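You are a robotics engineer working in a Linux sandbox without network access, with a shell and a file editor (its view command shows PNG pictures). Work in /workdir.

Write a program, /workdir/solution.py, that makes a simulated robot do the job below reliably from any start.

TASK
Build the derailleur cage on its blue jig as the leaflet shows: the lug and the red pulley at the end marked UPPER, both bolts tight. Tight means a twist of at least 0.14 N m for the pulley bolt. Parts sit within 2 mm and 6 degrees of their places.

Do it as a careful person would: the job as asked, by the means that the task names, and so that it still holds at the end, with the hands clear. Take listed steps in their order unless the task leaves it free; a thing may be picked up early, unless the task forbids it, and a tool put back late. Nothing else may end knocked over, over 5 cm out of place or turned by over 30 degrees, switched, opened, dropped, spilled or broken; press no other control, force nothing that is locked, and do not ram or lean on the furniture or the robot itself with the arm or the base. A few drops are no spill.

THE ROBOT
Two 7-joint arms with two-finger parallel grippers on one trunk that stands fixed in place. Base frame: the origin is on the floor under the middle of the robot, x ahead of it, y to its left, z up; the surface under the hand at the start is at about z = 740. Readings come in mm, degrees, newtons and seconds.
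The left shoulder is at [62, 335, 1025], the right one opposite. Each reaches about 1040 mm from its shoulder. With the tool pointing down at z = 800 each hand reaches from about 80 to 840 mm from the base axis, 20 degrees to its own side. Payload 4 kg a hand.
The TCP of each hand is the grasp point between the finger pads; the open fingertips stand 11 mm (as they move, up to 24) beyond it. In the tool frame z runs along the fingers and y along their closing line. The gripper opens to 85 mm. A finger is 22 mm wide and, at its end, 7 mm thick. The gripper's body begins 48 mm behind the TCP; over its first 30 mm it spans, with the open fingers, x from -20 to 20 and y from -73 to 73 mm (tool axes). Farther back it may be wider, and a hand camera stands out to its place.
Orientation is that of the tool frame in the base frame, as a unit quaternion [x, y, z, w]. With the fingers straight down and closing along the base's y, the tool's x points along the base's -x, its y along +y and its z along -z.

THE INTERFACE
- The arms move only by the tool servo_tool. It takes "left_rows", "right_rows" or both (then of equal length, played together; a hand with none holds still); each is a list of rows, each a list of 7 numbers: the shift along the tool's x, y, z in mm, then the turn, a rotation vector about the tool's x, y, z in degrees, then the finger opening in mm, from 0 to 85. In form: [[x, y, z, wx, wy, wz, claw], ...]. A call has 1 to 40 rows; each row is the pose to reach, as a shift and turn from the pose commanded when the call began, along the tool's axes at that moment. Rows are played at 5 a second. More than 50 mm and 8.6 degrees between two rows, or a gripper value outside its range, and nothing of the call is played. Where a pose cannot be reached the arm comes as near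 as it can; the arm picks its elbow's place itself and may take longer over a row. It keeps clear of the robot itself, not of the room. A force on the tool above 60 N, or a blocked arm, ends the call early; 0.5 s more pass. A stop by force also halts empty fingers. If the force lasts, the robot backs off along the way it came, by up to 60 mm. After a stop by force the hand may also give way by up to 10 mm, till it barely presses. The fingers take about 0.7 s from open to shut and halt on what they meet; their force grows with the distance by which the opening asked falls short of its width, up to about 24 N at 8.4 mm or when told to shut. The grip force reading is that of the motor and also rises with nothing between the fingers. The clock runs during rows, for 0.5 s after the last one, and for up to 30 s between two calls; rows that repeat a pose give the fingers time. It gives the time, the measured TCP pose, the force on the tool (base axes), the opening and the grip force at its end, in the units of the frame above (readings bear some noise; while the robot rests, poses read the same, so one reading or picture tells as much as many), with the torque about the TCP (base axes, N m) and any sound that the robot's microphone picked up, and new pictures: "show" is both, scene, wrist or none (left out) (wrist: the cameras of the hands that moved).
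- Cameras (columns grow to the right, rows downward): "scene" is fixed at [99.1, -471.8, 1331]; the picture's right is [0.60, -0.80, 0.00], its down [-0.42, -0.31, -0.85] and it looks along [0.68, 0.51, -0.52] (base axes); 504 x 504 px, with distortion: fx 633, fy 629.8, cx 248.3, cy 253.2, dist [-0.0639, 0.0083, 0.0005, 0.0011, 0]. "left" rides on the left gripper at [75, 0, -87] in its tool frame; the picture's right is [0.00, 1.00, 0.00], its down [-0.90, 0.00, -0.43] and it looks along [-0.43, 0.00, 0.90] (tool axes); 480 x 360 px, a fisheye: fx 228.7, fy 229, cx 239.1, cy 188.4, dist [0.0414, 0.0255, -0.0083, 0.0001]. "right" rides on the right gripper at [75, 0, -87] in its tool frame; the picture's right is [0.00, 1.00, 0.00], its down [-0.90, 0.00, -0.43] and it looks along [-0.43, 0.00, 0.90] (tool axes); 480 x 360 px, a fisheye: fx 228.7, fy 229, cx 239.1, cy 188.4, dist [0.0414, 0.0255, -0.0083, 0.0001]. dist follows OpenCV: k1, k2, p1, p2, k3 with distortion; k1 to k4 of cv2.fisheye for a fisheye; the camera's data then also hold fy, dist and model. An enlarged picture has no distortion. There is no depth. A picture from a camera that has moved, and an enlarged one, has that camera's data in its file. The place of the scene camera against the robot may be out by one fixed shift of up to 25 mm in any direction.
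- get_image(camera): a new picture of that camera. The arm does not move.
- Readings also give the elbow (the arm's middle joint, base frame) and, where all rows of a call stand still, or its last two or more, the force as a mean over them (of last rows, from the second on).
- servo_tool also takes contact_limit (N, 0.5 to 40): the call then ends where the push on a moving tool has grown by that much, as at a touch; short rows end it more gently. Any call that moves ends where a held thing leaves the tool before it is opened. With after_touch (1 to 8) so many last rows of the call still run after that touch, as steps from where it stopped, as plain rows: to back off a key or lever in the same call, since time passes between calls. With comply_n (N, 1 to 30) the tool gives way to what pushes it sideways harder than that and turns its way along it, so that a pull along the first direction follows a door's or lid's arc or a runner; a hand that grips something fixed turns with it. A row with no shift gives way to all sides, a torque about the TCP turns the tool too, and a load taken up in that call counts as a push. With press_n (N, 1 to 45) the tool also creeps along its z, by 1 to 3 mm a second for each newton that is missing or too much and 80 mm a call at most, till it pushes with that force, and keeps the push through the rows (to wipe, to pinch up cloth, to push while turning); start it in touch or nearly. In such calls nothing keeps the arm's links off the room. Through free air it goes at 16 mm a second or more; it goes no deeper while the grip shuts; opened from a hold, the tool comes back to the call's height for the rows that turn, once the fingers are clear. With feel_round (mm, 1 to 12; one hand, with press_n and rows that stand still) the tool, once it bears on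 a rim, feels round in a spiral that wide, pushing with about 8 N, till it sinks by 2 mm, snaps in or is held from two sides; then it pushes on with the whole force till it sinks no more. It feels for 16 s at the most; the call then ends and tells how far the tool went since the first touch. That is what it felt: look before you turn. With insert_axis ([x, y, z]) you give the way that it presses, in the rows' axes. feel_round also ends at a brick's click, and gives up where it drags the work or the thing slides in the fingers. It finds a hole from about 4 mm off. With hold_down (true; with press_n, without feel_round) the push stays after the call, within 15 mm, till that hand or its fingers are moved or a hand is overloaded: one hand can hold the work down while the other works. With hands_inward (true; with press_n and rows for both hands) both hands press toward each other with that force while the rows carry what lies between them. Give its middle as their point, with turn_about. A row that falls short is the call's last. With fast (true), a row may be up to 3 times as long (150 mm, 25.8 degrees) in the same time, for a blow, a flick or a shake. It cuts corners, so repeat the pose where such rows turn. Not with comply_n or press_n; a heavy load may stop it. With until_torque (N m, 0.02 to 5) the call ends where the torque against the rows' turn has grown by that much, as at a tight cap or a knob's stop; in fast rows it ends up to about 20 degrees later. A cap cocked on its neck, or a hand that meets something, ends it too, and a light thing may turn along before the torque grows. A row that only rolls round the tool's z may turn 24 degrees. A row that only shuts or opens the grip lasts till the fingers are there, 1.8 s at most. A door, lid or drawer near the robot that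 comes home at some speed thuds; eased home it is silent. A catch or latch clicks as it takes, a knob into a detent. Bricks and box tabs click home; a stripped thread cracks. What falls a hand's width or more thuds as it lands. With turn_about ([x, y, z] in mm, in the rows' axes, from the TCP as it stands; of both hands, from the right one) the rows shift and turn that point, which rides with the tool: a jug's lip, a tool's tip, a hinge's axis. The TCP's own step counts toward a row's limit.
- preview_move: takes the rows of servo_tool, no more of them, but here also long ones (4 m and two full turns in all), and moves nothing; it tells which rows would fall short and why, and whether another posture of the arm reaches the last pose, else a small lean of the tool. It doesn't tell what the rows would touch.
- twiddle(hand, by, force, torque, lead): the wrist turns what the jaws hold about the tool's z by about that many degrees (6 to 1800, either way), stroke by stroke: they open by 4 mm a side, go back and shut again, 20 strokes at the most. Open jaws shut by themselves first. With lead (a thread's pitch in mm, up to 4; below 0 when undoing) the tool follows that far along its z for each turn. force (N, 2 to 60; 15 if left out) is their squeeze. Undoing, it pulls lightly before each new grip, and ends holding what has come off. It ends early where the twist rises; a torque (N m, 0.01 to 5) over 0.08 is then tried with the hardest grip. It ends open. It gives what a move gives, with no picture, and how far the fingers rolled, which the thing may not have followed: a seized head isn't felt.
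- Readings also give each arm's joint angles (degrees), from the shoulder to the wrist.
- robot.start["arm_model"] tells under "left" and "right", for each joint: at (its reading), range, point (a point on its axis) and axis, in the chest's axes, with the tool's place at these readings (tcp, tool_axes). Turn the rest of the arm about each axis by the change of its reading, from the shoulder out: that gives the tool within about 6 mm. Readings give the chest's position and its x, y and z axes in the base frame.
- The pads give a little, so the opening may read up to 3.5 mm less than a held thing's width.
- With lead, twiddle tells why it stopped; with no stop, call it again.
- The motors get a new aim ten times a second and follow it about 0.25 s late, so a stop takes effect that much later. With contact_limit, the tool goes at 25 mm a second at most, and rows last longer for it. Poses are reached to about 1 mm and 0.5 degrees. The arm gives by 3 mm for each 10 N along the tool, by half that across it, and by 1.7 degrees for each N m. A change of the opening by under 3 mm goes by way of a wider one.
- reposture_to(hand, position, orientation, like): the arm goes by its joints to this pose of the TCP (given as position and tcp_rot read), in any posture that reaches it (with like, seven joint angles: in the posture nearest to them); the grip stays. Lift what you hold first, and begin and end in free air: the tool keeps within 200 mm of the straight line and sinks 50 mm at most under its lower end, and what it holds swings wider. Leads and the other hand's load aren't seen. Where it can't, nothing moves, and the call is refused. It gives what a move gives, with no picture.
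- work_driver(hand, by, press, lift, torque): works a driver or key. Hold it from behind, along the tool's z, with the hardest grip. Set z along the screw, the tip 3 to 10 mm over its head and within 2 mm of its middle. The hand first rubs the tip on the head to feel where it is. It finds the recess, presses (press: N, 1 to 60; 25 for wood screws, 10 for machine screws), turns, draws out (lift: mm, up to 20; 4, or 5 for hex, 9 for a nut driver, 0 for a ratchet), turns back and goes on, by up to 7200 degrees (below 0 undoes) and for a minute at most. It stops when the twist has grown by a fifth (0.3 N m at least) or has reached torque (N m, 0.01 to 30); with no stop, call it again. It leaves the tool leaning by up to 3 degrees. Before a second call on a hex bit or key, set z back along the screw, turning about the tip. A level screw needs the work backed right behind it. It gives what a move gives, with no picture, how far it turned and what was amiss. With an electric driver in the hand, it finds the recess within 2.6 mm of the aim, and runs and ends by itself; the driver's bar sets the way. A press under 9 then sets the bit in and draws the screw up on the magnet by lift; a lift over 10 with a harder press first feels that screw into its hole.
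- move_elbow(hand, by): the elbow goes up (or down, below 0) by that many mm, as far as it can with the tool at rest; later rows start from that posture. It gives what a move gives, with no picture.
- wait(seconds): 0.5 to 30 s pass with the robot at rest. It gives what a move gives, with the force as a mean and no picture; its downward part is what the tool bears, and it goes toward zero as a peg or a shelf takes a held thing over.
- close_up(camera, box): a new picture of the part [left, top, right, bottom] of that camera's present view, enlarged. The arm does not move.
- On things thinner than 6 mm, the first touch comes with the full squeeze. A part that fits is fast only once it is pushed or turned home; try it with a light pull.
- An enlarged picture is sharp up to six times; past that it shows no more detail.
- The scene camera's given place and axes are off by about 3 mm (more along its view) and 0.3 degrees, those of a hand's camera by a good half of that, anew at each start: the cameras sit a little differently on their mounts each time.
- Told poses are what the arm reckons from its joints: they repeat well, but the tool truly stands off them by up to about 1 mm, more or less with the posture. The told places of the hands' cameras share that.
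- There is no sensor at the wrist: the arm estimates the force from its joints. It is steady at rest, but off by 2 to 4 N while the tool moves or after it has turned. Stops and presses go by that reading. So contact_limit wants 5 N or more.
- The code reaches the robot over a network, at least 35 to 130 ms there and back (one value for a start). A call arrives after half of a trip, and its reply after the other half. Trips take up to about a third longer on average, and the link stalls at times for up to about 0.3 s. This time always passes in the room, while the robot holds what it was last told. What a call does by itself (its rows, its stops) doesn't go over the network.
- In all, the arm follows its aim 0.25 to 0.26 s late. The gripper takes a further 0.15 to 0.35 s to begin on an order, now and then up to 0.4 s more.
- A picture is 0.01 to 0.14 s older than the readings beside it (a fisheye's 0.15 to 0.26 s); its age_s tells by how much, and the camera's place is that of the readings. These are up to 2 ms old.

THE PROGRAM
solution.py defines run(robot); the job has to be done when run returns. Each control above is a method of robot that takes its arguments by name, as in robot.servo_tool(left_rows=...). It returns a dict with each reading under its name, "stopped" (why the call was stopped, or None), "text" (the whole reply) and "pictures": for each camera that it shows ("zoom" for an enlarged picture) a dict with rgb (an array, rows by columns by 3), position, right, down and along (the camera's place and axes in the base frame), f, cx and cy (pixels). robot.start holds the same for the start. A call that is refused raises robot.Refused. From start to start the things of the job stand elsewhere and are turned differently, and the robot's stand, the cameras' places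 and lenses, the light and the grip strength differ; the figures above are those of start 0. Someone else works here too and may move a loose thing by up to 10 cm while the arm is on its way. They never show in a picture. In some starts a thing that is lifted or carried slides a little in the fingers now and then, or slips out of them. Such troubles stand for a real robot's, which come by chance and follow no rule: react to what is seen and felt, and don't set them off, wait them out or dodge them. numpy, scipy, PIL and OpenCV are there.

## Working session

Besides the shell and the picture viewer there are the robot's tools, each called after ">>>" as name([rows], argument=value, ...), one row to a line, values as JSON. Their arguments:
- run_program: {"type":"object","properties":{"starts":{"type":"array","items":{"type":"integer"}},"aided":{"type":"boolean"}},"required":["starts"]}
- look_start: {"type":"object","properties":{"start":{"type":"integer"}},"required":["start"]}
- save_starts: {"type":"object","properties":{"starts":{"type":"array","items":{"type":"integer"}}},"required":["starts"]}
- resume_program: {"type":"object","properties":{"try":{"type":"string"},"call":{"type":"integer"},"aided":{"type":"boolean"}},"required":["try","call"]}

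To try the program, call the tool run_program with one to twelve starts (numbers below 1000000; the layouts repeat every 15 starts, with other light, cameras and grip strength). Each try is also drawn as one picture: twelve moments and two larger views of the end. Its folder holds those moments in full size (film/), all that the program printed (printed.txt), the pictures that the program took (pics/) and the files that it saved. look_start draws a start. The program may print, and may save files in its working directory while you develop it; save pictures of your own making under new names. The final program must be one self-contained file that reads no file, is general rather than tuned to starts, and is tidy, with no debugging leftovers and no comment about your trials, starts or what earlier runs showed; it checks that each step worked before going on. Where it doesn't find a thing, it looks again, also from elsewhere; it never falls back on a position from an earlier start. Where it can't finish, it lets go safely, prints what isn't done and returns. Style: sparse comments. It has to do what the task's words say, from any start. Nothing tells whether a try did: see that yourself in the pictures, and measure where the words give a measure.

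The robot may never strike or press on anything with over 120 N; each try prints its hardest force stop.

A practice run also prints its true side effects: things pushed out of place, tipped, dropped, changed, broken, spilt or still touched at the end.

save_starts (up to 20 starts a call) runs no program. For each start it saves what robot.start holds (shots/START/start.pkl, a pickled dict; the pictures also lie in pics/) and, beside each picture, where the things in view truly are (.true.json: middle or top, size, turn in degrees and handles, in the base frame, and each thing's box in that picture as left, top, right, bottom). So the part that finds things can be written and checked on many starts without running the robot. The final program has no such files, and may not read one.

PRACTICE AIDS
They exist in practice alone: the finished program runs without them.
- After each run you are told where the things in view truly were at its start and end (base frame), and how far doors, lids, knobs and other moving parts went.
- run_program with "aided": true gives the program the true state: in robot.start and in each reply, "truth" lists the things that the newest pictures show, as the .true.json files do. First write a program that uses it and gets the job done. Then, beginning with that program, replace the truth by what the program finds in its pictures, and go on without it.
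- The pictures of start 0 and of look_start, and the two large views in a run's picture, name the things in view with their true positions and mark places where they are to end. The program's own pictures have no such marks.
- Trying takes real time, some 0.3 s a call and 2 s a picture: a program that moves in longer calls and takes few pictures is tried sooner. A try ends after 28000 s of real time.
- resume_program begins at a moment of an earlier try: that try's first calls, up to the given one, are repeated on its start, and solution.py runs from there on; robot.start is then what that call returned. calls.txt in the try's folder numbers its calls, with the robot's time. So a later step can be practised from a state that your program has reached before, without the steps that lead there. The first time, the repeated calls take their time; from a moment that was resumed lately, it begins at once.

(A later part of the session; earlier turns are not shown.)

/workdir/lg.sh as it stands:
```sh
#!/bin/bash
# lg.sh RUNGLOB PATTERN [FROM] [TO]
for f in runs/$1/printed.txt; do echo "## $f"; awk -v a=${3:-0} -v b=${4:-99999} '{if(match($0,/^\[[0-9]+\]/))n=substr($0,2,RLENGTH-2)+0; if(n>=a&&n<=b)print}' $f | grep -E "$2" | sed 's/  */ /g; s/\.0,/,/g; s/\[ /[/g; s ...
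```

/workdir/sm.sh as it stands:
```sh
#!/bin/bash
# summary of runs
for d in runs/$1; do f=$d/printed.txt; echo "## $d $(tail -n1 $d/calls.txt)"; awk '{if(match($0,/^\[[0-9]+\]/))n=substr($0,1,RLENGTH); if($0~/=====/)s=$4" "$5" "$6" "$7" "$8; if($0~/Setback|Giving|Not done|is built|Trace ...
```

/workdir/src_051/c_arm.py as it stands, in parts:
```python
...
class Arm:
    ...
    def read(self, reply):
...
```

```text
                                                                                                                                                                                                                                                                                                                                                                                                                                                                                                                                                                                                                                                                                                                                                                                                                                                                                                                                                                                                                                                                                                                                                                                                                                                                                                                                                                                                                                                                                                                                                                                                                                                                                                                                                                                                                                                                                                                                                                                                                                                     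                                                                                                                                                                                                                                                                                                                                                                                                                                                                                                                                             .

start 99: the program ran to its end; ended at 944 s after 469 calls; force stops 0; side effects: none; picture: runs/051_start99/film.png
truly, at the start (base frame, mm): outer cage plate middle [651.0, 114.0, 767.0], turned -90.0 degrees; inner cage plate middle [738.0, 114.0, 761.0], turned -92.0 degrees; upper pulley middle [708.0, -215.0, 762.0], turned -90.0 degrees; pulley bush middle [660.0, -215.0, 762.0], turned -90.0 degrees; dust shield middle [626.0, -198.0, 761.0], turned -90.0 degrees; dust shield middle [626.0, -274.0, 761.0], turned -90.0 degrees; lower pulley middle [708.0, -293.0, 762.0], turned -90.0 degrees; pulley bush middle [660.0, -295.0, 762.0], turned -90.0 degrees; dust shield middle [626.0, -236.0, 761.0], turned -90.0 degrees; dust shield middle [626.0, -312.0, 761.0], turned -90.0 degrees; pulley bolt middle [757.0, -91.0, 747.0], turned -149.0 degrees; pulley bolt middle [758.0, -219.0, 755.0], turned -91.0 degrees; nineteen tooth sprocket middle [628.0, -456.0, 788.0], turned 90.0 degrees; seventeen tooth sprocket middle [683.0, -456.0, 784.0], turned 90.0 degrees; hex driver middle [768.0, -303.0, 815.0], turned -90.0 degrees; twenty-five tooth sprocket middle [737.0, -457.0, 801.0], turned 90.0 degrees
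truly, at the end (base frame, mm): outer cage plate middle [691.0, -66.0, 781.0], turned -90.0 degrees; inner cage plate middle [688.0, -70.0, 787.0], turned -90.0 degrees; upper pulley middle [688.0, -24.0, 781.0], turned -50.0 degrees; pulley bush middle [688.0, -24.0, 781.0], turned -73.0 degrees; dust shield middle [688.0, -24.0, 778.0], turned -73.0 degrees; dust shield middle [688.0, -24.0, 785.0], turned -45.0 degrees; lower pulley middle [688.0, -116.0, 781.0], turned 27.0 degrees; pulley bush middle [688.0, -116.0, 781.0], turned -105.0 degrees; dust shield middle [688.0, -116.0, 785.0], turned -90.0 degrees; dust shield middle [688.0, -116.0, 778.0], turned -47.0 degrees; pulley bolt middle [688.0, -24.0, 787.0], turned -133.0 degrees; pulley bolt middle [688.0, -116.0, 787.0], turned -76.0 degrees; fifteen tooth sprocket middle [628.0, -572.0, 780.0], turned 90.0 degrees; nineteen tooth sprocket middle [628.0, -456.0, 788.0], turned 90.0 degrees; twenty-one tooth sprocket middle [683.0, -572.0, 793.0], turned 90.0 degrees; seventeen tooth sprocket middle [683.0, -456.0, 784.0], turned 90.0 degrees
                                                                                                                                                                                                                                                                                                                                                                                                                                                                                                                                                                                                                                                                                                                                                                                                                                                                                                                                                                                                                                                                                                                                                                                                                                                                                                                         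                                                                                                                                                                                                                                                                                                                                                                                                                                                                                                                                                                                                                                                                                                                                                                                                                                                                                                                                                                                                                                                                                                                                                                                                                                                                         .
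```

```bash
cd /workdir && H=10 W=140 ./sm.sh '051_*'
```

```text
## runs/051_start87 484 1000.3 s servo_tool
[483] The cage is built and both bolts are tight.
## runs/051_start88 534 1081.4 s servo_tool
[533] The cage is built and both bolts are tight.
## runs/051_start89 639 1231.6 s servo_tool
[368] Setback: the bolt is not where it was seen.
[638] The cage is built and both bolts are tight.
## runs/051_start90 672 1208.0 s servo_tool
[320] [320] servo_tool stopped in row 10 (left hand): the held thing left the tool; the commanded pose is now the measured one
[438] Setback: the bolt is not where it was seen.
[671] The cage is built and both bolts are tight.
## runs/051_start91 528 1046.8 s servo_tool
[527] The cage is built and both bolts are tight.
## runs/051_start92 533 1070.9 s servo_tool
[258] [258] servo_tool left hand out of reach, approached as far as the arm can: row 2 (row 2: joint 6 at its end (1 is at the shoulder); sh
[532] The cage is built and both bolts are tight.
## runs/051_start93 572 1186.8 s servo_tool
6 [506] Setback: the tip of the driver touches nothing.
[571] Not done: putting the driver back; checking the cage; drawing the hands back.
## runs/051_start94 678 1237.1 s servo_tool
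[335] [335] servo_tool stopped in row 4 (right hand): the held thing left the tool; the commanded pose is now the measured one
[335] Setback: the fingers missed the dust shield.
[677] The cage is built and both bolts are tight.
## runs/051_start95 657 1268.9 s servo_tool
[217] Setback: the dust shield is not where it was seen.
[249] [249] servo_tool stopped in row 4 (right hand): the held thing left the tool; the commanded pose is now the measured one
2 [249] Setback: the fingers missed the dust shield.
[448] Setback: the bolt at LOWER did not reach its seat.
[656] The cage is built and both bolts are tight.
## runs/051_start96 588 1132.3 s servo_tool
[472] [472] servo_tool stopped in row 13 (right hand): the held thing left the tool; the commanded pose is now the measured one
[587] The cage is built and both bolts are tight.
## runs/051_start97 677 1274.2 s servo_tool
[326] Setback: the bolt is not where it was seen.
[354] [354] servo_tool right hand out of reach, approached as far as the arm can: row 15 (row 15: joint 6 at its end (1 is at the shoulder);
[359] Setback: the bolt lay where the fingers could not take it.
[430] Setback: the bolt is not where it was seen.
[676] The cage is built and both bolts are tight.
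## runs/051_start99 469 944.0 s servo_tool
[468] The cage is built and both bolts are tight.
```

```bash
cd /workdir && ./lg.sh 051_start93 . 485 575 | cut -c1-170 | head -70; ./lg.sh 051_start96 . 465 500 | cut -c1-170
```

```text
## runs/051_start93/printed.txt
[485] turn -23 0.37 [1.6 -4.1 -10.8] [1.9 -2.1 2.9]
[486] turn -9 -0.27 [2.2 1.1 -11.2] [-0.1 3. 4.3]
[486] twists [0.12 0.17 0.4 0. 0.24 0.28 0.03 -0.11 0.24 0.18 0.3 0.64] True
[487] turn -13 -0.01 [0.7 -0.6 -11.6] [-0.3 2. 4.3]
[490] drawn [-0.56 -0.52 5.38] -0.29
[492] drawn [0.02 -0.58 9.29] 0.1
[492] turn [0. -0.6 9.3] [-0.5 0.4 -1.8]
[494] bit not seen 0.23
[494] ===== putting the driver back 73.18
[498] measure [768.07 -104.7 793.5 ] [0.49 -2.14 0. ] -0.0 [0.52] 0.87
[500] bit not seen 0.13
[502] turn [0.1 -0.5 -14.6] [0.4 0. -0.8]
[504] turn [0.1 -0.5 -14.2] [-0.1 -0.9 0.1]
[506] turn [0. -0.6 -14.2] [0. -1.4 -0.3]
Setback: the tip of the driver touches nothing.
[511] measure [768.3 -104.46 793.5 ] [0.72 -1.9 0. ] 0.0 [0.51] 0.83
[513] bit not seen 0.14
[515] turn [0.7 0.8 -13.8] [0.5 0.3 -0.2]
[517] turn [0.8 0.7 -13.9] [-0.4 -0.6 -1.1]
[519] turn [0.4 0.4 -14.3] [0.5 -1.4 -0.6]
Setback: the tip of the driver touches nothing.
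[524] measure [767.95 -104.38 793.5 ] [0.37 -1.82 0. ] 0.0 [0.48] 0.83
[526] bit not seen 0.11
[528] turn [0.1 0.3 -13.9] [0.9 -0.6 -0.3]
[530] turn [0.2 0.4 -13.8] [0.6 0.9 1.1]
[532] turn [0. 0.1 -14.5] [0.7 -0.1 -0.2]
Setback: the tip of the driver touches nothing.
[537] measure [768.21 -104.55 793.5 ] [0.63 -1.99 0. ] -0.0 [0.51] 0.8
[539] bit not seen 0.14
[541] turn [0.5 0.6 -14.3] [0.2 -0.6 0.3]
[543] turn [0.1 0.2 -14.1] [-1. 0.9 -0.8]
[545] turn [0.5 0.4 -14. ] [0.2 -0.9 -0.6]
Setback: the tip of the driver touches nothing.
[550] measure [768.18 -104.4 793.5 ] [0.6 -1.84 0. ] -0.0 [0.51] 0.93
[552] bit not seen 0.15
[554] turn [-0.1 -0.1 -14.8] [-1.3 -0.8 -0.6]
[556] turn [0.6 -0. -14.5] [0.5 -0.2 -0.9]
[558] turn [0.4 0.2 -14.8] [-1.1 -2. -1. ]
Setback: the tip of the driver touches nothing.
[563] measure [768.22 -104.31 793.5 ] [0.64 -1.75 0. ] -0.0 [0.51] 0.9
[565] bit not seen 0.15
[567] turn [0.2 0.3 -14.4] [-0.6 1.9 1. ]
[569] turn [0.4 0.3 -14.3] [1.1 0.9 -0.6]
[571] turn [-0.2 0.3 -14.7] [-1.3 -0.2 -0.2]
Setback: the tip of the driver touches nothing.
Not done: putting the driver back; checking the cage; drawing the hands back.
. .
## runs/051_start96/printed.txt
[472] stopped in row 13 (right hand): the held thing left the tool; the commanded pose is now the measured one
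[480] inspect bolt head [0.2 0.74 -4.79] 0.0 0.67
[480] ===== tightening the bolt at LOWER 174.16
[480] driver right [-12.53 0. 94.12] 42.07 21.98
[487] measure [638.6 -65.62 794.3 ] [0.84 0.43 0. ] 0.0 [0.7] 0.87
[489] bit [0.75 0.49 0. ] 0.0 0.88 [-0.75 -0.49 90. ]
[491] stopped in row 18 (right hand): touch
[491] turn [-0. 0.6 0.8] [0.6 1.7 0.2]
[493] bit [1. -1.79 -0. ] 0.0 0.88 [1.03 0.53 90.85]
[495] stopped in row 13 (right hand): touch
[495] turn [0.4 0.8 -0.7] [1.1 -0.6 0.1]
[497] stopped in row 13 (right hand): touch
[497] turn [0.4 -0.1 -2.9] [0.3 0.7 -0.7]
[498] turn 85 0.29 [0.2 -0.1 -2.9] [0.3 -1.3 7.9]
[499] turn 80 0.39 [-0.2 -0.1 -2.9] [0.5 -1.5 7.9]
[500] turn 75 0.34 [-0.7 0.1 -2.9] [-0.6 -0.9 7.2]
```

```bash
cd /workdir && ./lg.sh 051_start93 . 385 486 | cut -c1-120 | grep -v touch | awk '{printf "%s | ", $0; if (NR%2==0) print ""}' ; ls runs/051_start93/pics | awk -F_ '$1>=130' | grep png | tr '\n' ' '
```

```text
## runs/051_start93/printed.txt | [385] turn [0.3 0.1 -0.2] [0.1 0.4 1.1] | 
[387] turn [0.3 0.1 0.1] [0.1 0.1 0.6] | [389] turn [0.7 -0. 0.2] [-0.2 -0.1 0.8] | 
[391] turn [0.2 0.8 -1.2] [0.4 0. 1.5] | [392] turn 38 0.29 [0.4 0.5 -1.3] [-1.5 1.4 8.2] | 
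[393] turn 33 0.39 [0.6 0.1 -1.5] [-1.3 0.3 7.4] | [394] turn 28 0.09 [0.6 0.1 -1.6] [-1.5 1.2 6.9] | 
[395] turn 23 0.32 [0.6 0.1 -1.5] [-1.4 1.2 6.3] | [396] turn 18 0.17 [0.9 0.3 -1.6] [-2.5 2. 6.3] | 
[397] turn 13 0.19 [1.3 -0.3 -2.2] [-0.7 1.4 4.3] | [398] turn 8 0.37 [1.8 0.2 -2.5] [-0.5 1.8 3.6] | 
[399] turn 3 0.17 [2.1 -0.7 -2.7] [0.1 1.7 3.6] | [400] turn -2 0.28 [1.7 -1.4 -3.1] [0. 0.2 2.6] | 
[401] turn 12 0.01 [1.5 1.5 -4.4] [-0.2 2.6 5. ] | [402] turn -4 0.12 [2.2 -1.3 -4.7] [1.3 0. 4.5] | 
[403] turn 10 0.1 [0.9 1.5 -4.7] [-1.1 2.8 5.4] | [404] turn -6 0.31 [1.4 -1.6 -4.8] [-0.1 -0.3 3.7] | 
[405] turn 8 -0.32 [1.2 1.6 -4.9] [-0.6 2.9 4.6] | [406] turn -8 0.12 [2. -1.9 -4.8] [0.1 -0.5 4.5] | 
[407] turn 6 0.1 [1.2 1.6 -5.3] [-0.8 1.3 5.9] | [408] turn -10 0.31 [1.6 -2.2 -5. ] [-0.9 -0.1 5.2] | 
[409] turn 4 -0.08 [1.5 1.7 -5.5] [-0.2 3.4 4. ] | [410] turn -12 0.03 [1. -2.5 -5.6] [-1.2 0.4 4.8] | 
[411] turn 2 -0.16 [2.8 1.7 -6.3] [-0.4 2.7 3.8] | [412] turn -14 0.18 [2.1 -3.5 -6.5] [1.6 -1.2 3.3] | 
[413] turn 0 -0.14 [1.9 2.2 -7. ] [0.1 3. 5.1] | [413] twists [0.27 0.02 0.63 0.02 0.39 0.19 0.32] True | 
[414] turn -4 -0.12 [1.1 -0.4 -7.1] [-0.5 1.6 4.9] | [417] drawn [0.25 0.05 5.18] 0.06 | 
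[419] drawn [0.07 0.34 8.87] 0.3 | [419] turn [0.1 0.3 8.9] [-1.2 0.5 -1.5] | 
[421] bit [-6.53 5.5 -0. ] -8.7 0.45 [-8.37 -4.76 90.36] | [421] ===== tightening the bolt at UPPER 70.75 | 
[425] measure [768.22 -104.52 793.5 ] [0.64 -1.96 0. ] -0.0 [0.55] 0.9 | [427] bit [-12.54 7.37 -0. ] 0.0 0.42 [5.59 -0.71 90.38] | 
[429] turn [0.2 0.1 -3. ] [-0.2 -0.7 1.7] | [431] bit [0.54 -2.24 -0. ] 0.0 0.42 [3.59 0.43 87.33] | 
[433] turn [-0.3 0.3 -14. ] [1.1 0.1 -1.4] | [435] tube end [-0.48 1.14 -41.3 ] [-3.7 3.2 3.8] | 
[437] driver left [-42.25 0. 84.47] -16.63 16.53 | [445] measure [689.59 174.26 794.3 ] [1.86 -1.83 -0. ] -0.0 [0.46] 0.73 | 
[447] bit [1.2 -1.5 0. ] -1.0 0.67 [-2.75 1.52 89.96] | [449] turn [0.4 0.7 0.9] [-0.4 0.6 1.3] | 
[451] bit [-1.67 -1.15 -0. ] -1.7 0.83 [-3.5 0.93 90.85] | [453] turn [0.5 0. -0.2] [-0.2 0.5 1.3] | 
[455] turn [0.1 0.7 -1.2] [0. 0.5 0.8] | [456] turn 46 0.36 [0.7 0.4 -1.3] [0.4 0.9 7. ] | 
[457] turn 41 0.13 [0.7 0. -1.4] [-0.4 0.9 6.6] | [458] turn 36 0.33 [1.1 -0. -1.6] [-0.4 0.2 6.6] | 
[459] turn 31 0.42 [0.9 0.1 -2. ] [0.5 0. 5.3] | [460] turn 26 0.26 [0.8 0.2 -2.4] [-0.9 1.2 6.5] | 
[461] turn 21 0.15 [1.2 0.2 -2.8] [-0.4 1.4 5.3] | [462] turn 16 0.1 [0.9 0.3 -3.4] [0.2 1.7 5.4] | 
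[463] turn 11 0.14 [1.6 0. -3.7] [1.6 1.7 4.6] | [464] turn 25 0.02 [-0.3 1.1 -5.2] [-1. 3. 5.] | 
[465] turn 6 0.09 [1.9 -0.9 -5.1] [0.4 1.2 5.9] | [466] turn 20 -0.08 [1. 0.5 -5.3] [-1.4 2.7 6.5] | 
[467] turn 4 0.48 [1.9 -0.8 -5.4] [-0.8 0.1 5. ] | [468] turn 18 0.08 [0.7 1.1 -5.7] [-2.2 2.9 6.6] | 
[469] turn 2 0.05 [1.6 -1.3 -5.8] [-0.5 0.8 5.7] | [470] turn 16 0.05 [1.6 1.4 -6.3] [-0.9 1.7 7. ] | 
[471] turn 0 0.22 [2.2 -0.9 -6.6] [-0.7 1.2 5.6] | [472] turn 14 -0.02 [0.7 1.8 -6.9] [-0.2 3. 7.2] | 
[473] turn -5 0.29 [2.7 -2.7 -7.3] [0.4 -0.7 3.7] | [474] turn 9 0.01 [1.1 1.1 -7.6] [-2.6 2.7 5.9] | 
[475] turn -7 0.05 [2.2 -2. -7.8] [0. -0.6 2.5] | [476] turn 7 0.02 [1.3 2.2 -8.1] [-0.8 2.3 5.6] | 
[477] turn -9 0.13 [1.9 -3.6 -8.2] [0.7 -0.9 5.2] | [478] turn 5 0.24 [1. 1.8 -8.5] [-0.7 2.1 6.1] | 
[479] turn -14 0.17 [1.8 -3.9 -8.7] [0.7 -1.5 3.8] | [480] turn 0 -0.07 [1.2 1.7 -9. ] [-1.2 3.2 6. ] | 
[481] turn -19 0.37 [1.9 -4.2 -8.9] [1.1 -1.5 2.9] | [482] turn -5 0.19 [1.5 1.1 -9.4] [1.3 2.5 3.8] | 
[483] turn -21 0.23 [1.9 -4.1 -9.6] [1.8 -2.2 3.6] | [484] turn -7 -0.07 [2.2 1.1 -10.6] [0.3 2.4 2.9] | 
[485] turn -23 0.37 [1.6 -4.1 -10.8] [1.9 -2.1 2.9] | [486] turn -9 -0.27 [2.2 1.1 -11.2] [-0.1 3. 4.3] | 
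[486] twists [0.12 0.17 0.4 0. 0.24 0.28 0.03 -0.11 0.24 0.18 0.3 0.64] True | 133_zoom.png 135_zoom.png 142_zoom.png 144_zoom.png 146_zoom.png 149_zoom.png 156_zoom.png 158_zoom.png 165_zoom.png 167_zoom.png 170_zoom.png 172_zoom.png 179_zoom.png 182_zoom.png 192_zoom.png 194_zoom.png 196_zoom.png 199_zoom.png 206_zoom.png 208_zoom.png 218_zoom.png 220_zoom.png 222_zoom.png 224_zoom.png 231_zoom.png 233_zoom.png 243_zoom.png 245_zoom.png 247_zoom.png 250_zoom.png 256_zoom.png 258_zoom.png 268_zoom.png 270_zoom.png 273_zoom.png 275_zoom.png 282_zoom.png 283_zoom.png 285_zoom.png 288_zoom.png 297_zoom.png 299_zoom.png 301_zoom.png 304_zoom.png 310_zoom.png 312_zoom.png 322_zoom.png 324_zoom.png 326_zoom.png 328_zoom.png 357_zoom.png 359_zoom.png 361_zoom.png 363_zoom.png 370_zoom.png 372_zoom.png 381_zoom.png 383_zoom.png 385_zoom.png 387_zoom.png 416_zoom.png 418_zoom.png 425_zoom.png 427_zoom.png 432_zoom.png 465_zoom.png 467_zoom.png 469_zoom.png 471_zoom.png 475_zoom.png 477_zoom.png 481_zoom.png 496_zoom.png 498_zoom.png 502_zoom.png 540_zoom.png 542_zoom.png 545_zoom.png 547_zoom.png 551_zoom.png 553_zoom.png 565_zoom.png 567_zoom.png 578_zoom.png 580_zoom.png 592_zoom.png 594_zoom.png 606_zoom.png 608_zoom.png 619_zoom.png 621_zoom.png 
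```

```bash
cd /workdir && python3 - <<'E'
from PIL import Image
import glob
d='runs/051_start93/'
ns=[427,432,465,471,475,477,498,502,540,545,547,551,553,621]
ims=[Image.open(d+f'pics/{n}_zoom.png').convert('RGB').resize((228,228)) for n in ns]
W=Image.new('RGB',(228*7,456))
from PIL import ImageDraw
for i,(n,im) in enumerate(zip(ns,ims)):
    ImageDraw.Draw(im).text((3,3),str(n),fill='yellow');W.paste(im,(i%7*228,i//7*228))
W.save('pics/a.png')
E
ls runs/051_start93/film
```

```text
00_0s.png
01_49s.png
02_87s.png
03_129s.png
04_181s.png
05_255s.png
06_394s.png
07_568s.png
08_754s.png
09_885s.png
10_1041s.png
11_1187s.png
```

View /workdir/pics/a.png

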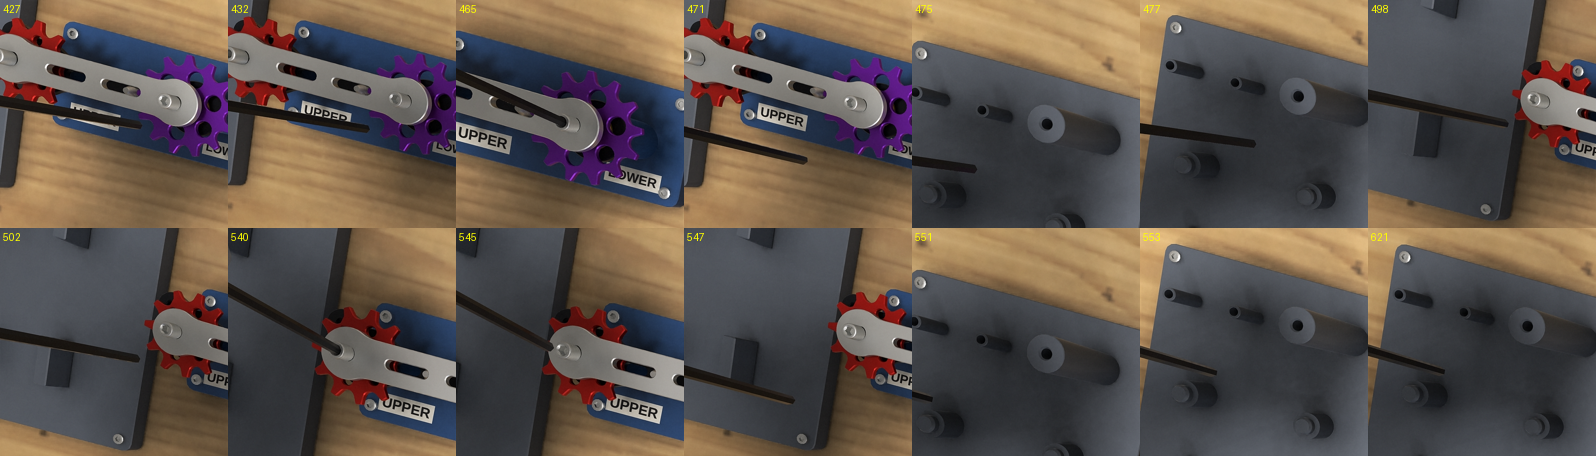

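View /workdir/runs/051_start93/film.png

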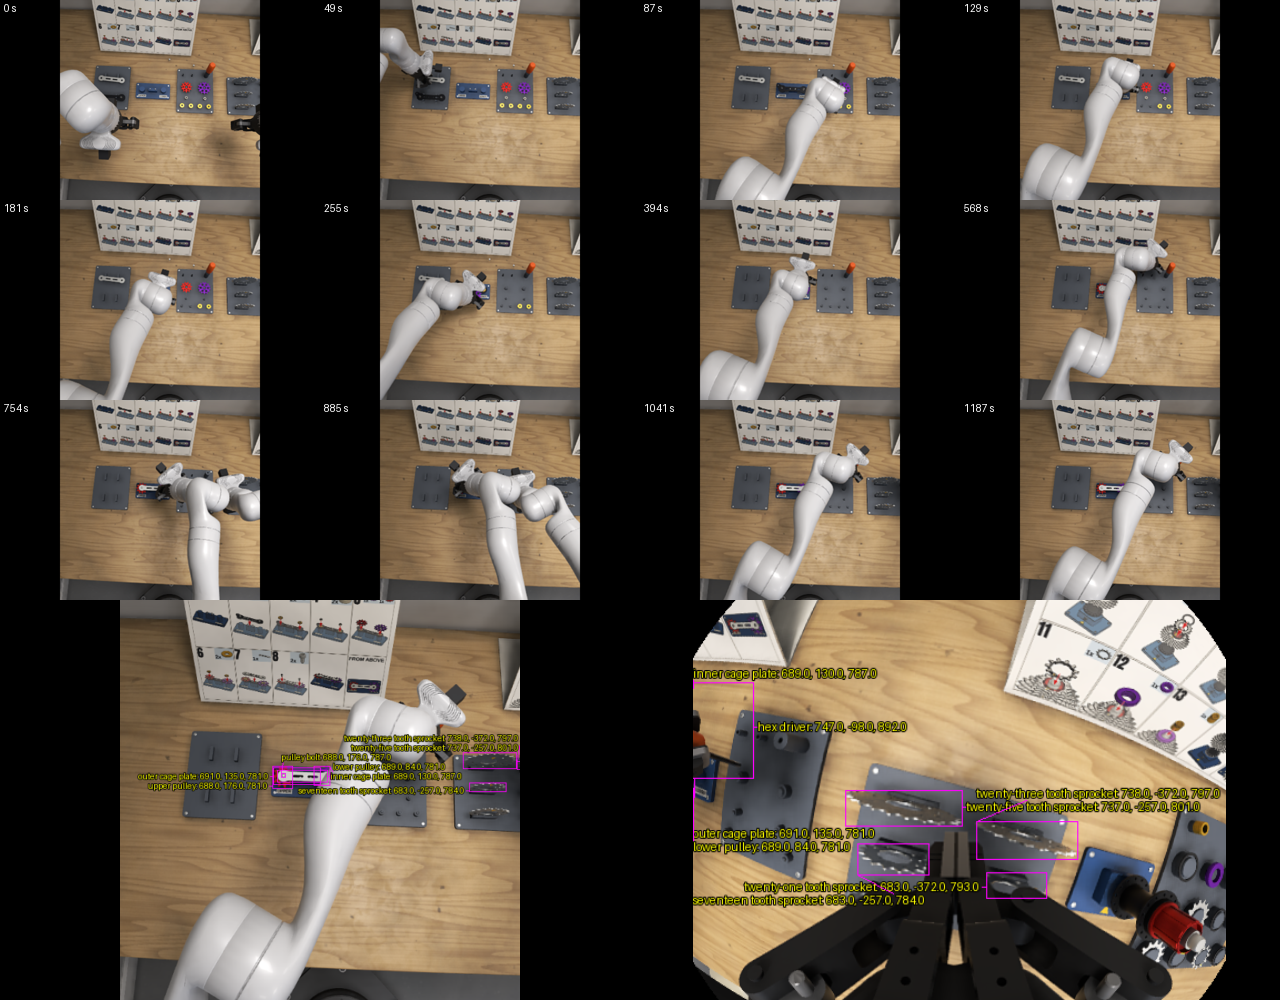

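```bash
cd /workdir && cat > dev/t20.py <<'E'
import re,glob,sys,numpy as np
for d in sorted(glob.glob('runs/'+sys.argv[1])):
    L=open(d+'/printed.txt').read().split('\n');out=[];acc=[];lean=None;want=False
    for l in L:
        l=re.sub(' +',' ',l)
        m=re.search(r'\] driver (\w+) \[ ?(-?[\d.]+)',l)
        if m:lean=m[1][0]+str(round(np.degrees(np.arcsin(-float(m[2])/90))))
        m=re.search(r' turn (-?\d+) (-?[\d.]+) \[(.*?)\]',l)
        if m:acc.append([float(x) for x in m[3].split()])
        if 'twists' in l:tw=l.split('twists')[1]
        if 'drawn' in l:want=True
        if want and '] bit' in l:
            a=np.array(acc);acc=[];want=False
            out.append(f"{lean} n{len(a)} drift{np.round(a[:,:2].sum(0)/2)} z{a[0,2]}>{a[-1,2]} {re.sub(r'^.*?bit','',l).split(' [')[1 if 'not' not in l else 0][:34]}")
    print(d[5:],' || '.join(out))
E
python3 dev/t20.py '049_*'; python3 dev/t20.py '051_*'; grep -n "def slide_search" -A32 src/b_view.py
```

```text
049_start75 r12 n10 drift[-1.  1.] z-2.3>-3.3  1.87 -1.82 0. ] -0.7 0.9 || r12 n11 drift[0. 0.] z-3.1>-3.2  3.1 -1.57 0. ] -0.7 0.74
049_start76 r8 n22 drift[8. 9.] z-1.5>-5.2  not seen 0.42 || r8 n40 drift[4. 4.] z-1.2>-4.1 -5.59 -2.15 -0. ] -7.0 0.87
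049_start77 r8 n15 drift[-3.  1.] z-3.3>-3.4  1.11 -2.39 0. ] 0.0 0.9 || r8 n18 drift[0. 1.] z-3.4>-3.4  0.53 -2.56 0. ] 0.0 0.8
049_start78 
049_start79 r8 n16 drift[ 1. -1.] z-1.2>-3.4 -0.87 3.04 0. ] -0.7 0.84 || r8 n11 drift[1. 1.] z-3.0>-3.0 -1.53 3.81 0. ] -0.3 0.72
049_start80 r8 n23 drift[-1.  0.] z-3.3>-3.2 1.4 0.34 0. ] -0.7 0.89 || r8 n20 drift[ 0. -0.] z-1.1>-3.0  1.4 -0.17 0. ] -0.7 0.74
049_start81 r8 n11 drift[1. 1.] z-3.2>-3.5  1.87 -1.52 0. ] -1.3 0.9 || r8 n17 drift[1. 1.] z-3.0>-3.2 -1.17 -9.61 0. ] -1.0 0.56
049_start82 
049_start83 r20 n9 drift[-0. -0.] z-3.1>-3.1 1.85 0.13 0. ] -0.7 0.9 || r20 n22 drift[1. 0.] z-1.3>-2.8  1.49 -0.17 0. ] -0.7 0.76
049_start84 r8 n11 drift[-0.  0.] z-3.1>-3.1  1.31 -0.52 0. ] 0.0 0.86 || r8 n13 drift[1. 0.] z-3.1>-3.1  0.95 -0.09 0. ] 0.0 0.78
049_start85 r24 n31 drift[2. 6.] z-3.0>-3.6 -4.41 -3.24 0. ] -3.3 0.84 || r24 n33 drift[8. 7.] z-1.1>-3.8 -7.94 -4.05 0. ] -6.3 0.83
049_start86 
051_start87 r20 n11 drift[-1.  1.] z-3.1>-3.2  0.55 -0.26 0. ] 0.0 0.87 || r20 n15 drift[1. 1.] z-3.2>-3.2 -0.12 -0.41 0. ] -0.7 0.77
051_start88 r28 n25 drift[9. 8.] z-1.3>-4.5 -13.96 -9.27 -0. ] -10.7 0.96 || r28 n27 drift[6. 5.] z-3.3>-3.3 -6.22 1.39 -0. ] -4.3 0.82
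051_start89 r12 n15 drift[-0.  0.] z-3.1>-3.2  3.11 -1.69 0. ] -0.3 0.92 || r12 n30 drift[0. 1.] z-1.1>-3.0  1.47 -1.04 0. ] -1.0 0.74
051_start90 r12 n17 drift[-1.  0.] z-3.2>-3.2  1.55 -3.08 0. ] 0.0 0.87 || r12 n26 drift[1. 3.] z-1.2>-3.5  0.8 -3.51 0. ] -0.7 0.77
051_start91 r8 n13 drift[-1. -0.] z-3.1>-3.3  2.56 -1.79 0. ] 0.0 0.91 || r8 n17 drift[1. 1.] z-3.0>-3.1  -3.02 -11.36 0. ] -0.3 0.54
051_start92 r8 n22 drift[-2.  1.] z-1.7>-3.3  2.35 -2.6 0. ] 0.0 0.85 || r8 n23 drift[-0.  1.] z-1.0>-3.1  5.3 -2.25 0. ] -2.3 0.76
051_start93 l28 n23 drift[16. -1.] z-1.3>-7.1 -6.53 5.5 -0. ] -8.7 0.45 || l28 n32 drift[22. -6.] z-1.3>-11.6  not seen 0.23
051_start94 r8 n28 drift[ 9. 10.] z-1.1>-4.9  not seen 0.4 || r8 n21 drift[ 3. 10.] z-3.2>-4.5 -11.69 -2.62 0. ] -10.7 0.77
051_start95 r8 n26 drift[5. 7.] z-1.2>-4.0 -8.33 -3.36 0. ] -7.7 0.86 || r8 n31 drift[10.  8.] z-1.2>-5.3 -12.74 -5.92 0. ] -10.7 0.71
051_start96 r8 n13 drift[-1.  1.] z-2.9>-2.9 0.5 0.2 0. ] -0.7 0.87 || r8 n21 drift[1. 1.] z-3.1>-3.0  0.06 -0.23 0. ] -0.6 0.72
051_start97 r8 n17 drift[-1.  2.] z-3.2>-3.5 -0.96 -1.56 0. ] -0.7 0.9 || r8 n15 drift[1. 2.] z-3.0>-3.2 -0.12 -3.03 0. ] -0.7 0.75
051_start99 r8 n13 drift[-2.  1.] z-3.4>-3.2  2.84 -2.42 0. ] 0.0 0.82 || r8 n15 drift[-0.  1.] z-3.1>-3.1  5.07 10.19 0. ] -2.7 0.58
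203:def slide_search(view, outline, poses, span, floor=5.):
204-    """Slides each pose on its level to where the picture's edges agree best; gives each with its score, up to 1."""
205-    scale = view.scale(poses[0].p)
206-    sigma = float(max(round(.22 * scale), 1))
207-    field = view.edges(sigma, floor)
208-    ticks = np.linspace(-1, 1, 2 * int(span * scale / sigma + 2) + 1) * span * scale
209-    shifts = np.stack(np.meshgrid(ticks, ticks), -1).reshape(-1, 1, 2)
210-    results = []
211-    for pose in poses:
212-        pixels, angles = template(view, outline, pose)
213-        if len(pixels) < 8:
214-            results.append((0., pose))
215-            continue
216-        scores = np.einsum('spk,pk->s', sample(field, pixels + shifts), angles) / len(pixels)
217-        point = view.on_plane(view.project(pose.p) + shifts[scores.argmax(), 0], pose.p[2])
218-        results.append((float(scores.max()), Pose(point, pose.R)))
219-    return results
220-
221-
222-def best_of(scored):
223-    return max(scored, key=lambda entry: entry[0])
224-
225-
226-def sightings(view, outline, attitudes, z, pitch, floor, least):
227-    """Scans a whole picture for an outline in any of these attitudes; gives scores and poses on the level z."""
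228-    corners = view.on_plane(view.size * [[0, .5], [1, .5], [.5, 0], [.5, 1]], z)
229-    low, high = corners.min(0), corners.max(0)
230-    top, held = view.from_above((low + high) / 2, np.minimum(high - low, 600)[:2] / 2, pitch)
231-    field = top.edges(1.2, floor) * held[..., None]
232-    best, which = np.zeros(held.shape, np.float32), np.zeros(held.shape, int)
233-    for index, R in enumerate(attitudes):
234-        pose = Pose((low + high) / 2, R)
235-        pixels, angles = template(top, outline, pose)
```

```bash
cd /workdir && sed -n 1,202p src/b_view.py; cat dev/lib.py
```

```text
# ---------------------------------------------------------------- pictures and edge fitting

class View:
    """A picture with its lens and the pose of its camera."""

    def __init__(self, picture, pose=None, hand=None, opening=0.):
        self.hand, self.opening = hand, opening
        self.rgb = np.asarray(picture['rgb'])
        self.pose = pose or told_pose(picture)
        self.f = vec(picture['f'], picture.get('fy', picture['f']))
        self.centre = vec(picture['cx'], picture['cy'])
        self.dist = picture.get('dist')
        self.fisheye = picture.get('model') == 'fisheye'
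        self.size = vec(self.rgb.shape[1], self.rgb.shape[0])
        self._cache = {}

    def _bend(self, angle):
        k = self.dist
        return 1 + angle ** 2 * (k[0] + angle ** 2 * (k[1] + angle ** 2 * (k[2] + angle ** 2 * k[3])))

    def project(self, points):
        v = self.pose.local(points)
        if self.fisheye:
            r = np.maximum(np.linalg.norm(v[..., :2], axis=-1, keepdims=True), 1e-9)
            angle = np.minimum(np.arctan2(r, v[..., 2:]), 1.6)
            return v[..., :2] / r * angle * self._bend(angle) * self.f + self.centre
        xy = v[..., :2] / np.maximum(v[..., 2:], 1e-3)
        if self.dist is not None:
            r2 = np.minimum((xy ** 2).sum(-1, keepdims=True), 2)
            xy = xy * (1 + r2 * (self.dist[0] + r2 * self.dist[1]))
        return xy * self.f + self.centre

    def rays(self, pixels):
        xy = seen = (np.asarray(pixels, float) - self.centre) / self.f
        if self.fisheye:
            angle = r = np.maximum(np.linalg.norm(seen, axis=-1, keepdims=True), 1e-9)
            for _ in range(8):
                angle = r / self._bend(angle)
            xy = seen / r * np.tan(np.minimum(angle, 1.5))
        elif self.dist is not None:
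            for _ in range(5):
                r2 = (xy ** 2).sum(-1, keepdims=True)
                xy = seen / (1 + r2 * (self.dist[0] + r2 * self.dist[1]))
        return unit(np.concatenate([xy, np.ones_like(xy[..., :1])], -1)) @ self.pose.R.T

    def on_plane(self, pixels, z):
        rays = self.rays(pixels)
        return self.pose.p + rays * (z - self.pose.p[2]) / np.minimum(rays[..., 2:], -1e-3)

    def inside(self, pixels, margin=0):
        return np.all((pixels >= margin) & (pixels <= self.size - 1 - margin), axis=-1)

    def shows(self, points):
        """Which points the camera's own gripper leaves in sight."""
        points = np.asarray(points, float)
        clear = np.ones(points.shape[:-1], bool)
        if self.hand is not None:
            eye = self.hand.local(self.pose.p)
            way = self.hand.local(points) - eye + 1e-9
            for low, high in gripper_boxes(self.opening):
                a, b = (low - eye) / way, (high - eye) / way
                enter, leave = np.minimum(a, b).max(-1), np.maximum(a, b).min(-1)
                clear &= (enter > leave) | (enter > 1) | (leave < 0)
        return clear

    def scale(self, point):
        """Pixels per mm at a point."""
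        return self.f[0] / self.pose.local(point)[2]

    def soft(self, sigma):
        if sigma not in self._cache:
            self._cache[sigma] = smooth(16 * np.sqrt(self.rgb + np.float32(8)), sigma)
        return self._cache[sigma]

    def edges(self, sigma, floor):
        """Edge directions as doubled angles: near unit length on edges whose contrast exceeds the floor."""
        if (sigma, floor) not in self._cache:
            dx, dy = (cv2.Sobel(self.soft(sigma), -1, *order, scale=sigma / 8) for order in ((1, 0), (0, 1)))
            xx, yy, xy = (cv2.transform(a * b, np.ones((1, 3))) for a, b in ((dx, dx), (dy, dy), (dx, dy)))
            ridge = cv2.dilate(xx + yy, np.ones((2 * round(3 * sigma) + 1,) * 2, np.uint8))
            energy = np.maximum(xx + yy, .45 * ridge) + np.float32(floor ** 2)
            self._cache[sigma, floor] = np.dstack([xx - yy, 2 * xy]) / energy[..., None]
        return self._cache[sigma, floor]

    def by_hue(self):
        """The picture without shadows and gleams: bright where it is less brown."""
        view, rgb = copy(self), smooth(self.rgb, .8) + (12, 0, 6)
        grey = np.clip(230 + 260 * np.log(rgb[..., 2] / rgb[..., 0]), 0, 255)
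        view.rgb, view._cache = np.dstack([grey] * 3).astype(np.uint8), {}
        return view

    def from_above(self, centre, half, pitch):
        """The picture turned to look straight down, `pitch` mm a pixel at the centre, and which pixels it holds."""
        size = np.round(2 * np.ones(2) * half / pitch).astype(int)
        offset = (centre - self.pose.p) / pitch
        lens = dict(f=-offset[2], cx=size[0] // 2 - offset[0], cy=size[1] // 2 + offset[1])
        top = View(dict(lens, rgb=np.zeros(size[::-1])), Pose(self.pose.p, np.diag([1., -1., -1.])))
        points = top.on_plane(np.dstack(np.meshgrid(*map(np.arange, size))), centre[2])
        pixels = self.project(points)
        top.rgb = sample(self.rgb, pixels)
        clear = cv2.resize(self.shows(points[::4, ::4]).astype(np.float32), tuple(map(int, size)))
        return top, self.inside(pixels, 3) & (clear > .99)


def told_pose(picture):
    axes = np.array([picture['right'], picture['down'], picture['along']], float).T
    return Pose(picture['position'], Rotation.from_matrix(axes).as_matrix())


def sample(image, pixels):
    flat = np.asarray(pixels, np.float32).reshape(-1, pixels.shape[-2], 2)
    values = cv2.remap(image, flat, None, cv2.INTER_LINEAR, borderMode=cv2.BORDER_REPLICATE)
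    return values.reshape(pixels.shape[:-1] + image.shape[2:])


def smooth(image, sigma):
    return cv2.GaussianBlur(np.asarray(image, np.float32), (0, 0), sigma)


def line(a, b, count, outward):
    """Edges are rows of a point, a tangent and the direction out of the thing."""
    a, b = vec(*a), vec(*b)
    points = a + (b - a) * np.linspace(0, 1, count)[:, None]
    return np.hstack([points, np.tile(unit(b - a), (count, 1)), np.tile(outward, (count, 1))])


def arc(centre, radius, count, start=0., end=None, hole=False, u=EX, v=EY):
    angles = np.linspace(start, start + 360, count, endpoint=False) if end is None else np.linspace(start, end, count)
    cos, sin = np.cos(np.radians(angles))[:, None], np.sin(np.radians(angles))[:, None]
    radial = cos * u + sin * v
    return np.hstack([vec(*centre) + radius * radial, cos * v - sin * u, -radial if hole else radial])


def placed(edges, pose):
    return np.hstack([pose(edges[:, :3]), edges[:, 3:6] @ pose.R.T, edges[:, 6:] @ pose.R.T])


def edge_pixels(view, edges):
    pixels = view.project(edges[:, :3])
    along = unit(view.project(edges[:, :3] + .05 * edges[:, 3:6]) - pixels)
    across = np.c_[-along[:, 1], along[:, 0]]
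    outward = (across * (view.project(edges[:, :3] + .05 * edges[:, 6:]) - pixels)).sum(1)
    return pixels, across * np.where(outward < 0, -1, 1)[:, None]


def find_edges(field, pixels, across, reach):
    """The strongest step near each pixel: a fall outward in a one-channel field, any change in a colour one."""
    steps = np.linspace(-reach, reach, 2 * int(max(reach * 2, 6)) + 1)
    probes = pixels[:, None] + steps[None, :, None] * across[:, None]
    change = sample(field, probes - across[:, None]) - sample(field, probes + across[:, None])
    if change.ndim == 3:
        change = np.linalg.norm(change, axis=2)
    left, mid, right = change[:, :-2], change[:, 1:-1], change[:, 2:]
    peaks = np.where((mid >= left) & (mid >= right), mid, 0)
    best = (peaks * (1 - .5 * (steps[1:-1] / reach) ** 2)).argmax(1)
    left, mid, right, strength = (a[np.arange(len(best)), best] for a in (left, mid, right, peaks))
    between = np.clip(.5 * (right - left) / np.maximum(2 * mid - left - right, 1e-6), -.5, .5)
    return steps[best + 1] + between * (steps[1] - steps[0]), strength


def fit_pose(sights, outline, pose, spread, reaches=(1.2, .7, .4, .25), floor=3.):
    """Moves a pose until the outline lies on edges in the (view, field) pairs; gives it and the share that fits."""
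    start, total, share = pose, np.zeros(6), 0.
    stiffness = np.diag(1 / np.maximum(np.asarray(spread, float), 1e-4) ** 2)
    for reach in reaches:
        slopes, offsets, found = [], [], []
        for view, field in sights:
            edges = placed(outline(pose.local(view.pose.p)), pose)
            pixels, across = edge_pixels(view, edges)
            keep = view.inside(pixels, 4) & view.shows(edges[:, :3])
            if not keep.any():
                continue
            points, pixels, across = edges[keep, :3], pixels[keep], across[keep]
            scale = view.scale(points.mean(0))
            offset, strength = find_edges(field, pixels, across, max(reach * scale, 2.))
            moves = [*np.eye(3), *(np.radians(np.cross(e, points - pose.p)) for e in np.eye(3))]
            slopes.append(np.stack([((view.project(points + .1 * m) - pixels) * across).sum(1) * 10 for m in moves], 1))
            offsets.append(offset)
            found.append(strength > floor)
        if not slopes:
            return pose, 0.
        slopes, offsets, found = np.vstack(slopes), np.concatenate(offsets), np.concatenate(found)
        step, width = np.zeros(6), max(reach * scale, 2.)
        for width in (width, width / 2, max(width / 4, 1.), max(width / 4, 1.)):
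            weight = found / (1 + ((offsets - slopes @ step) / width) ** 2) ** 2 * min(1., 30 / len(found))
            step = np.linalg.solve(slopes.T * weight @ slopes + stiffness,
                                   slopes.T * weight @ offsets - stiffness @ total)
        total = total + step
        pose = start.nudged(total)
        share = float(np.mean(found & (abs(offsets - slopes @ step) < 1.3))) * min(1., len(found) / 12)
    return pose, share


def template(view, outline, pose):
    """The pixels of the outline that are in sight, and their doubled angles."""
    edges = placed(outline(pose.local(view.pose.p)), pose)
    pixels, across = edge_pixels(view, edges)
    keep = view.inside(pixels) & view.shows(edges[:, :3])
    x, y = across[keep].T
    return pixels[keep], np.c_[x * x - y * y, 2 * x * y]


import glob,pickle,sys,os
for f in sorted(glob.glob('/workdir/src/[a-z]_*.py')): exec(compile(open(f).read(),f,'exec'))
def keep(*a,**k):pass
def _un(x):
    if isinstance(x,tuple) and x and isinstance(x[0],str) and x[0]=='Pose': return Pose(x[1],x[2])
    if isinstance(x,tuple) and x and isinstance(x[0],str) and x[0]=='View':
        v=View.__new__(View);v.__dict__.update(_un(x[1]));v._cache={};return v
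    if isinstance(x,dict): return {k:_un(v) for k,v in x.items()}
    if isinstance(x,list): return [_un(v) for v in x]
    return x
def load(pat):
    out=[]
    for fn in sorted(glob.glob(f'/workdir/runs/{pat}/keep.pkl')):
        with open(fn,'rb') as f:
            while True:
                try:n,t,d=pickle.load(f)
                except (EOFError,pickle.UnpicklingError):break
                d=_un(d);d['n']=n;d['tag']=t;d['run']=fn.split('/')[-2];out.append(d)
    return out
def ortho(v,c,hx,hy,res,z=None,grid=None,gain=1):
    X,Y=np.meshgrid(c[0]+hx-np.arange(0,2*hx,res),c[1]+hy-np.arange(0,2*hy,res),indexing='ij')
    u=v.project(np.stack([X,Y,X*0+(c[2] if z is None else z)],-1));im=np.clip(sample(v.rgb,u)*v.inside(u)[...,None].astype(float)*gain,0,255).astype(np.uint8)
    im=np.ascontiguousarray(im)
    if grid:
        for x in np.arange(-(hx//grid)*grid,hx,grid):
            for y in np.arange(-(hy//grid)*grid,hy,grid): cv2.circle(im,(int(round((hy-y)/res)),int(round((hx-x)/res))),1+(x==0 and y==0),(0,255,0),-1)
    return im
def tile(ims,cols,name='pics/a.png',scale=1):
    h=max(i.shape[0] for i in ims);w=max(i.shape[1] for i in ims)
    W=np.zeros((h*((len(ims)+cols-1)//cols),w*cols,3),np.uint8)
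    for k,i in enumerate(ims):
        if i.ndim==2:i=np.repeat(np.clip(i,0,255)[...,None],3,2)
        W[h*(k//cols):h*(k//cols)+i.shape[0],w*(k%cols):w*(k%cols)+i.shape[1]]=i
    if scale!=1:W=cv2.resize(W,None,fx=scale,fy=scale,interpolation=cv2.INTER_AREA if scale<1 else cv2.INTER_CUBIC)
    cv2.imwrite('/workdir/'+name,W[...,::-1])
def draw(v,pts,col=(0,255,0),im=None,text=None):
    im=v.rgb.copy() if im is None else im
    for u in v.project(np.asarray(pts)[:,:3]):
        if v.inside(u):cv2.circle(im,(int(round(u[0])),int(round(u[1]))),1,col,-1)
    if text:cv2.putText(im,text,(4,18),0,.6,(255,255,0),2)
    return im
def crop(v,c,r,n=200):
    s=v.scale(c);u=v.project(c);k=n/(2*r*s)
    im=cv2.warpAffine(v.rgb,np.array([[k,0,n/2-k*u[0]],[0,k,n/2-k*u[1]]]),(n,n),flags=cv2.INTER_CUBIC)
    cc=(v.centre-u)*k+n/2
    return View(dict(rgb=im,f=v.f[0]*k,fy=v.f[1]*k,cx=cc[0],cy=cc[1]),v.pose,v.hand,v.opening)
def overlay(v,kind,p,r=None,n=240,text=None):
    o=kind.outline if hasattr(kind,'outline') else kind
    w=crop(v,p.p,r or kind.reach+4,n);im=w.rgb.copy()
    for u in w.project(placed(o(p.local(v.pose.p)),p)[:,:3]):
        if w.inside(u,1):im[int(round(u[1])),int(round(u[0]))]=(0,255,0);im[int(round(u[1]))+1,int(round(u[0]))]=(0,160,0)
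    if text:cv2.putText(im,text,(3,13),0,.45,(255,255,0),1)
    return im
NM={'dust shield':SHIELD,'pulley bush':BUSH,'pulley bolt':BOLT,'upper pulley':RED,'lower pulley':PURPLE,'outer cage plate':OUTER,'inner cage plate':INNER}
KN={k.name:k for k in [*NM.values(),HEAD,DRIVER]}
def cases(test):
    for d in pickle.load(open('/workdir/dev/set.pkl','rb')):
        if test(d):
            vs=[]
            for png,v in d['views']:v=_un(v);v.rgb=cv2.imdecode(png,1);vs.append(v)
            yield dict(d,views=vs,guess=_un(d['guess']),fit=_un(d['fit']),bench=Bench(*_un(d['frames']),[]))
```

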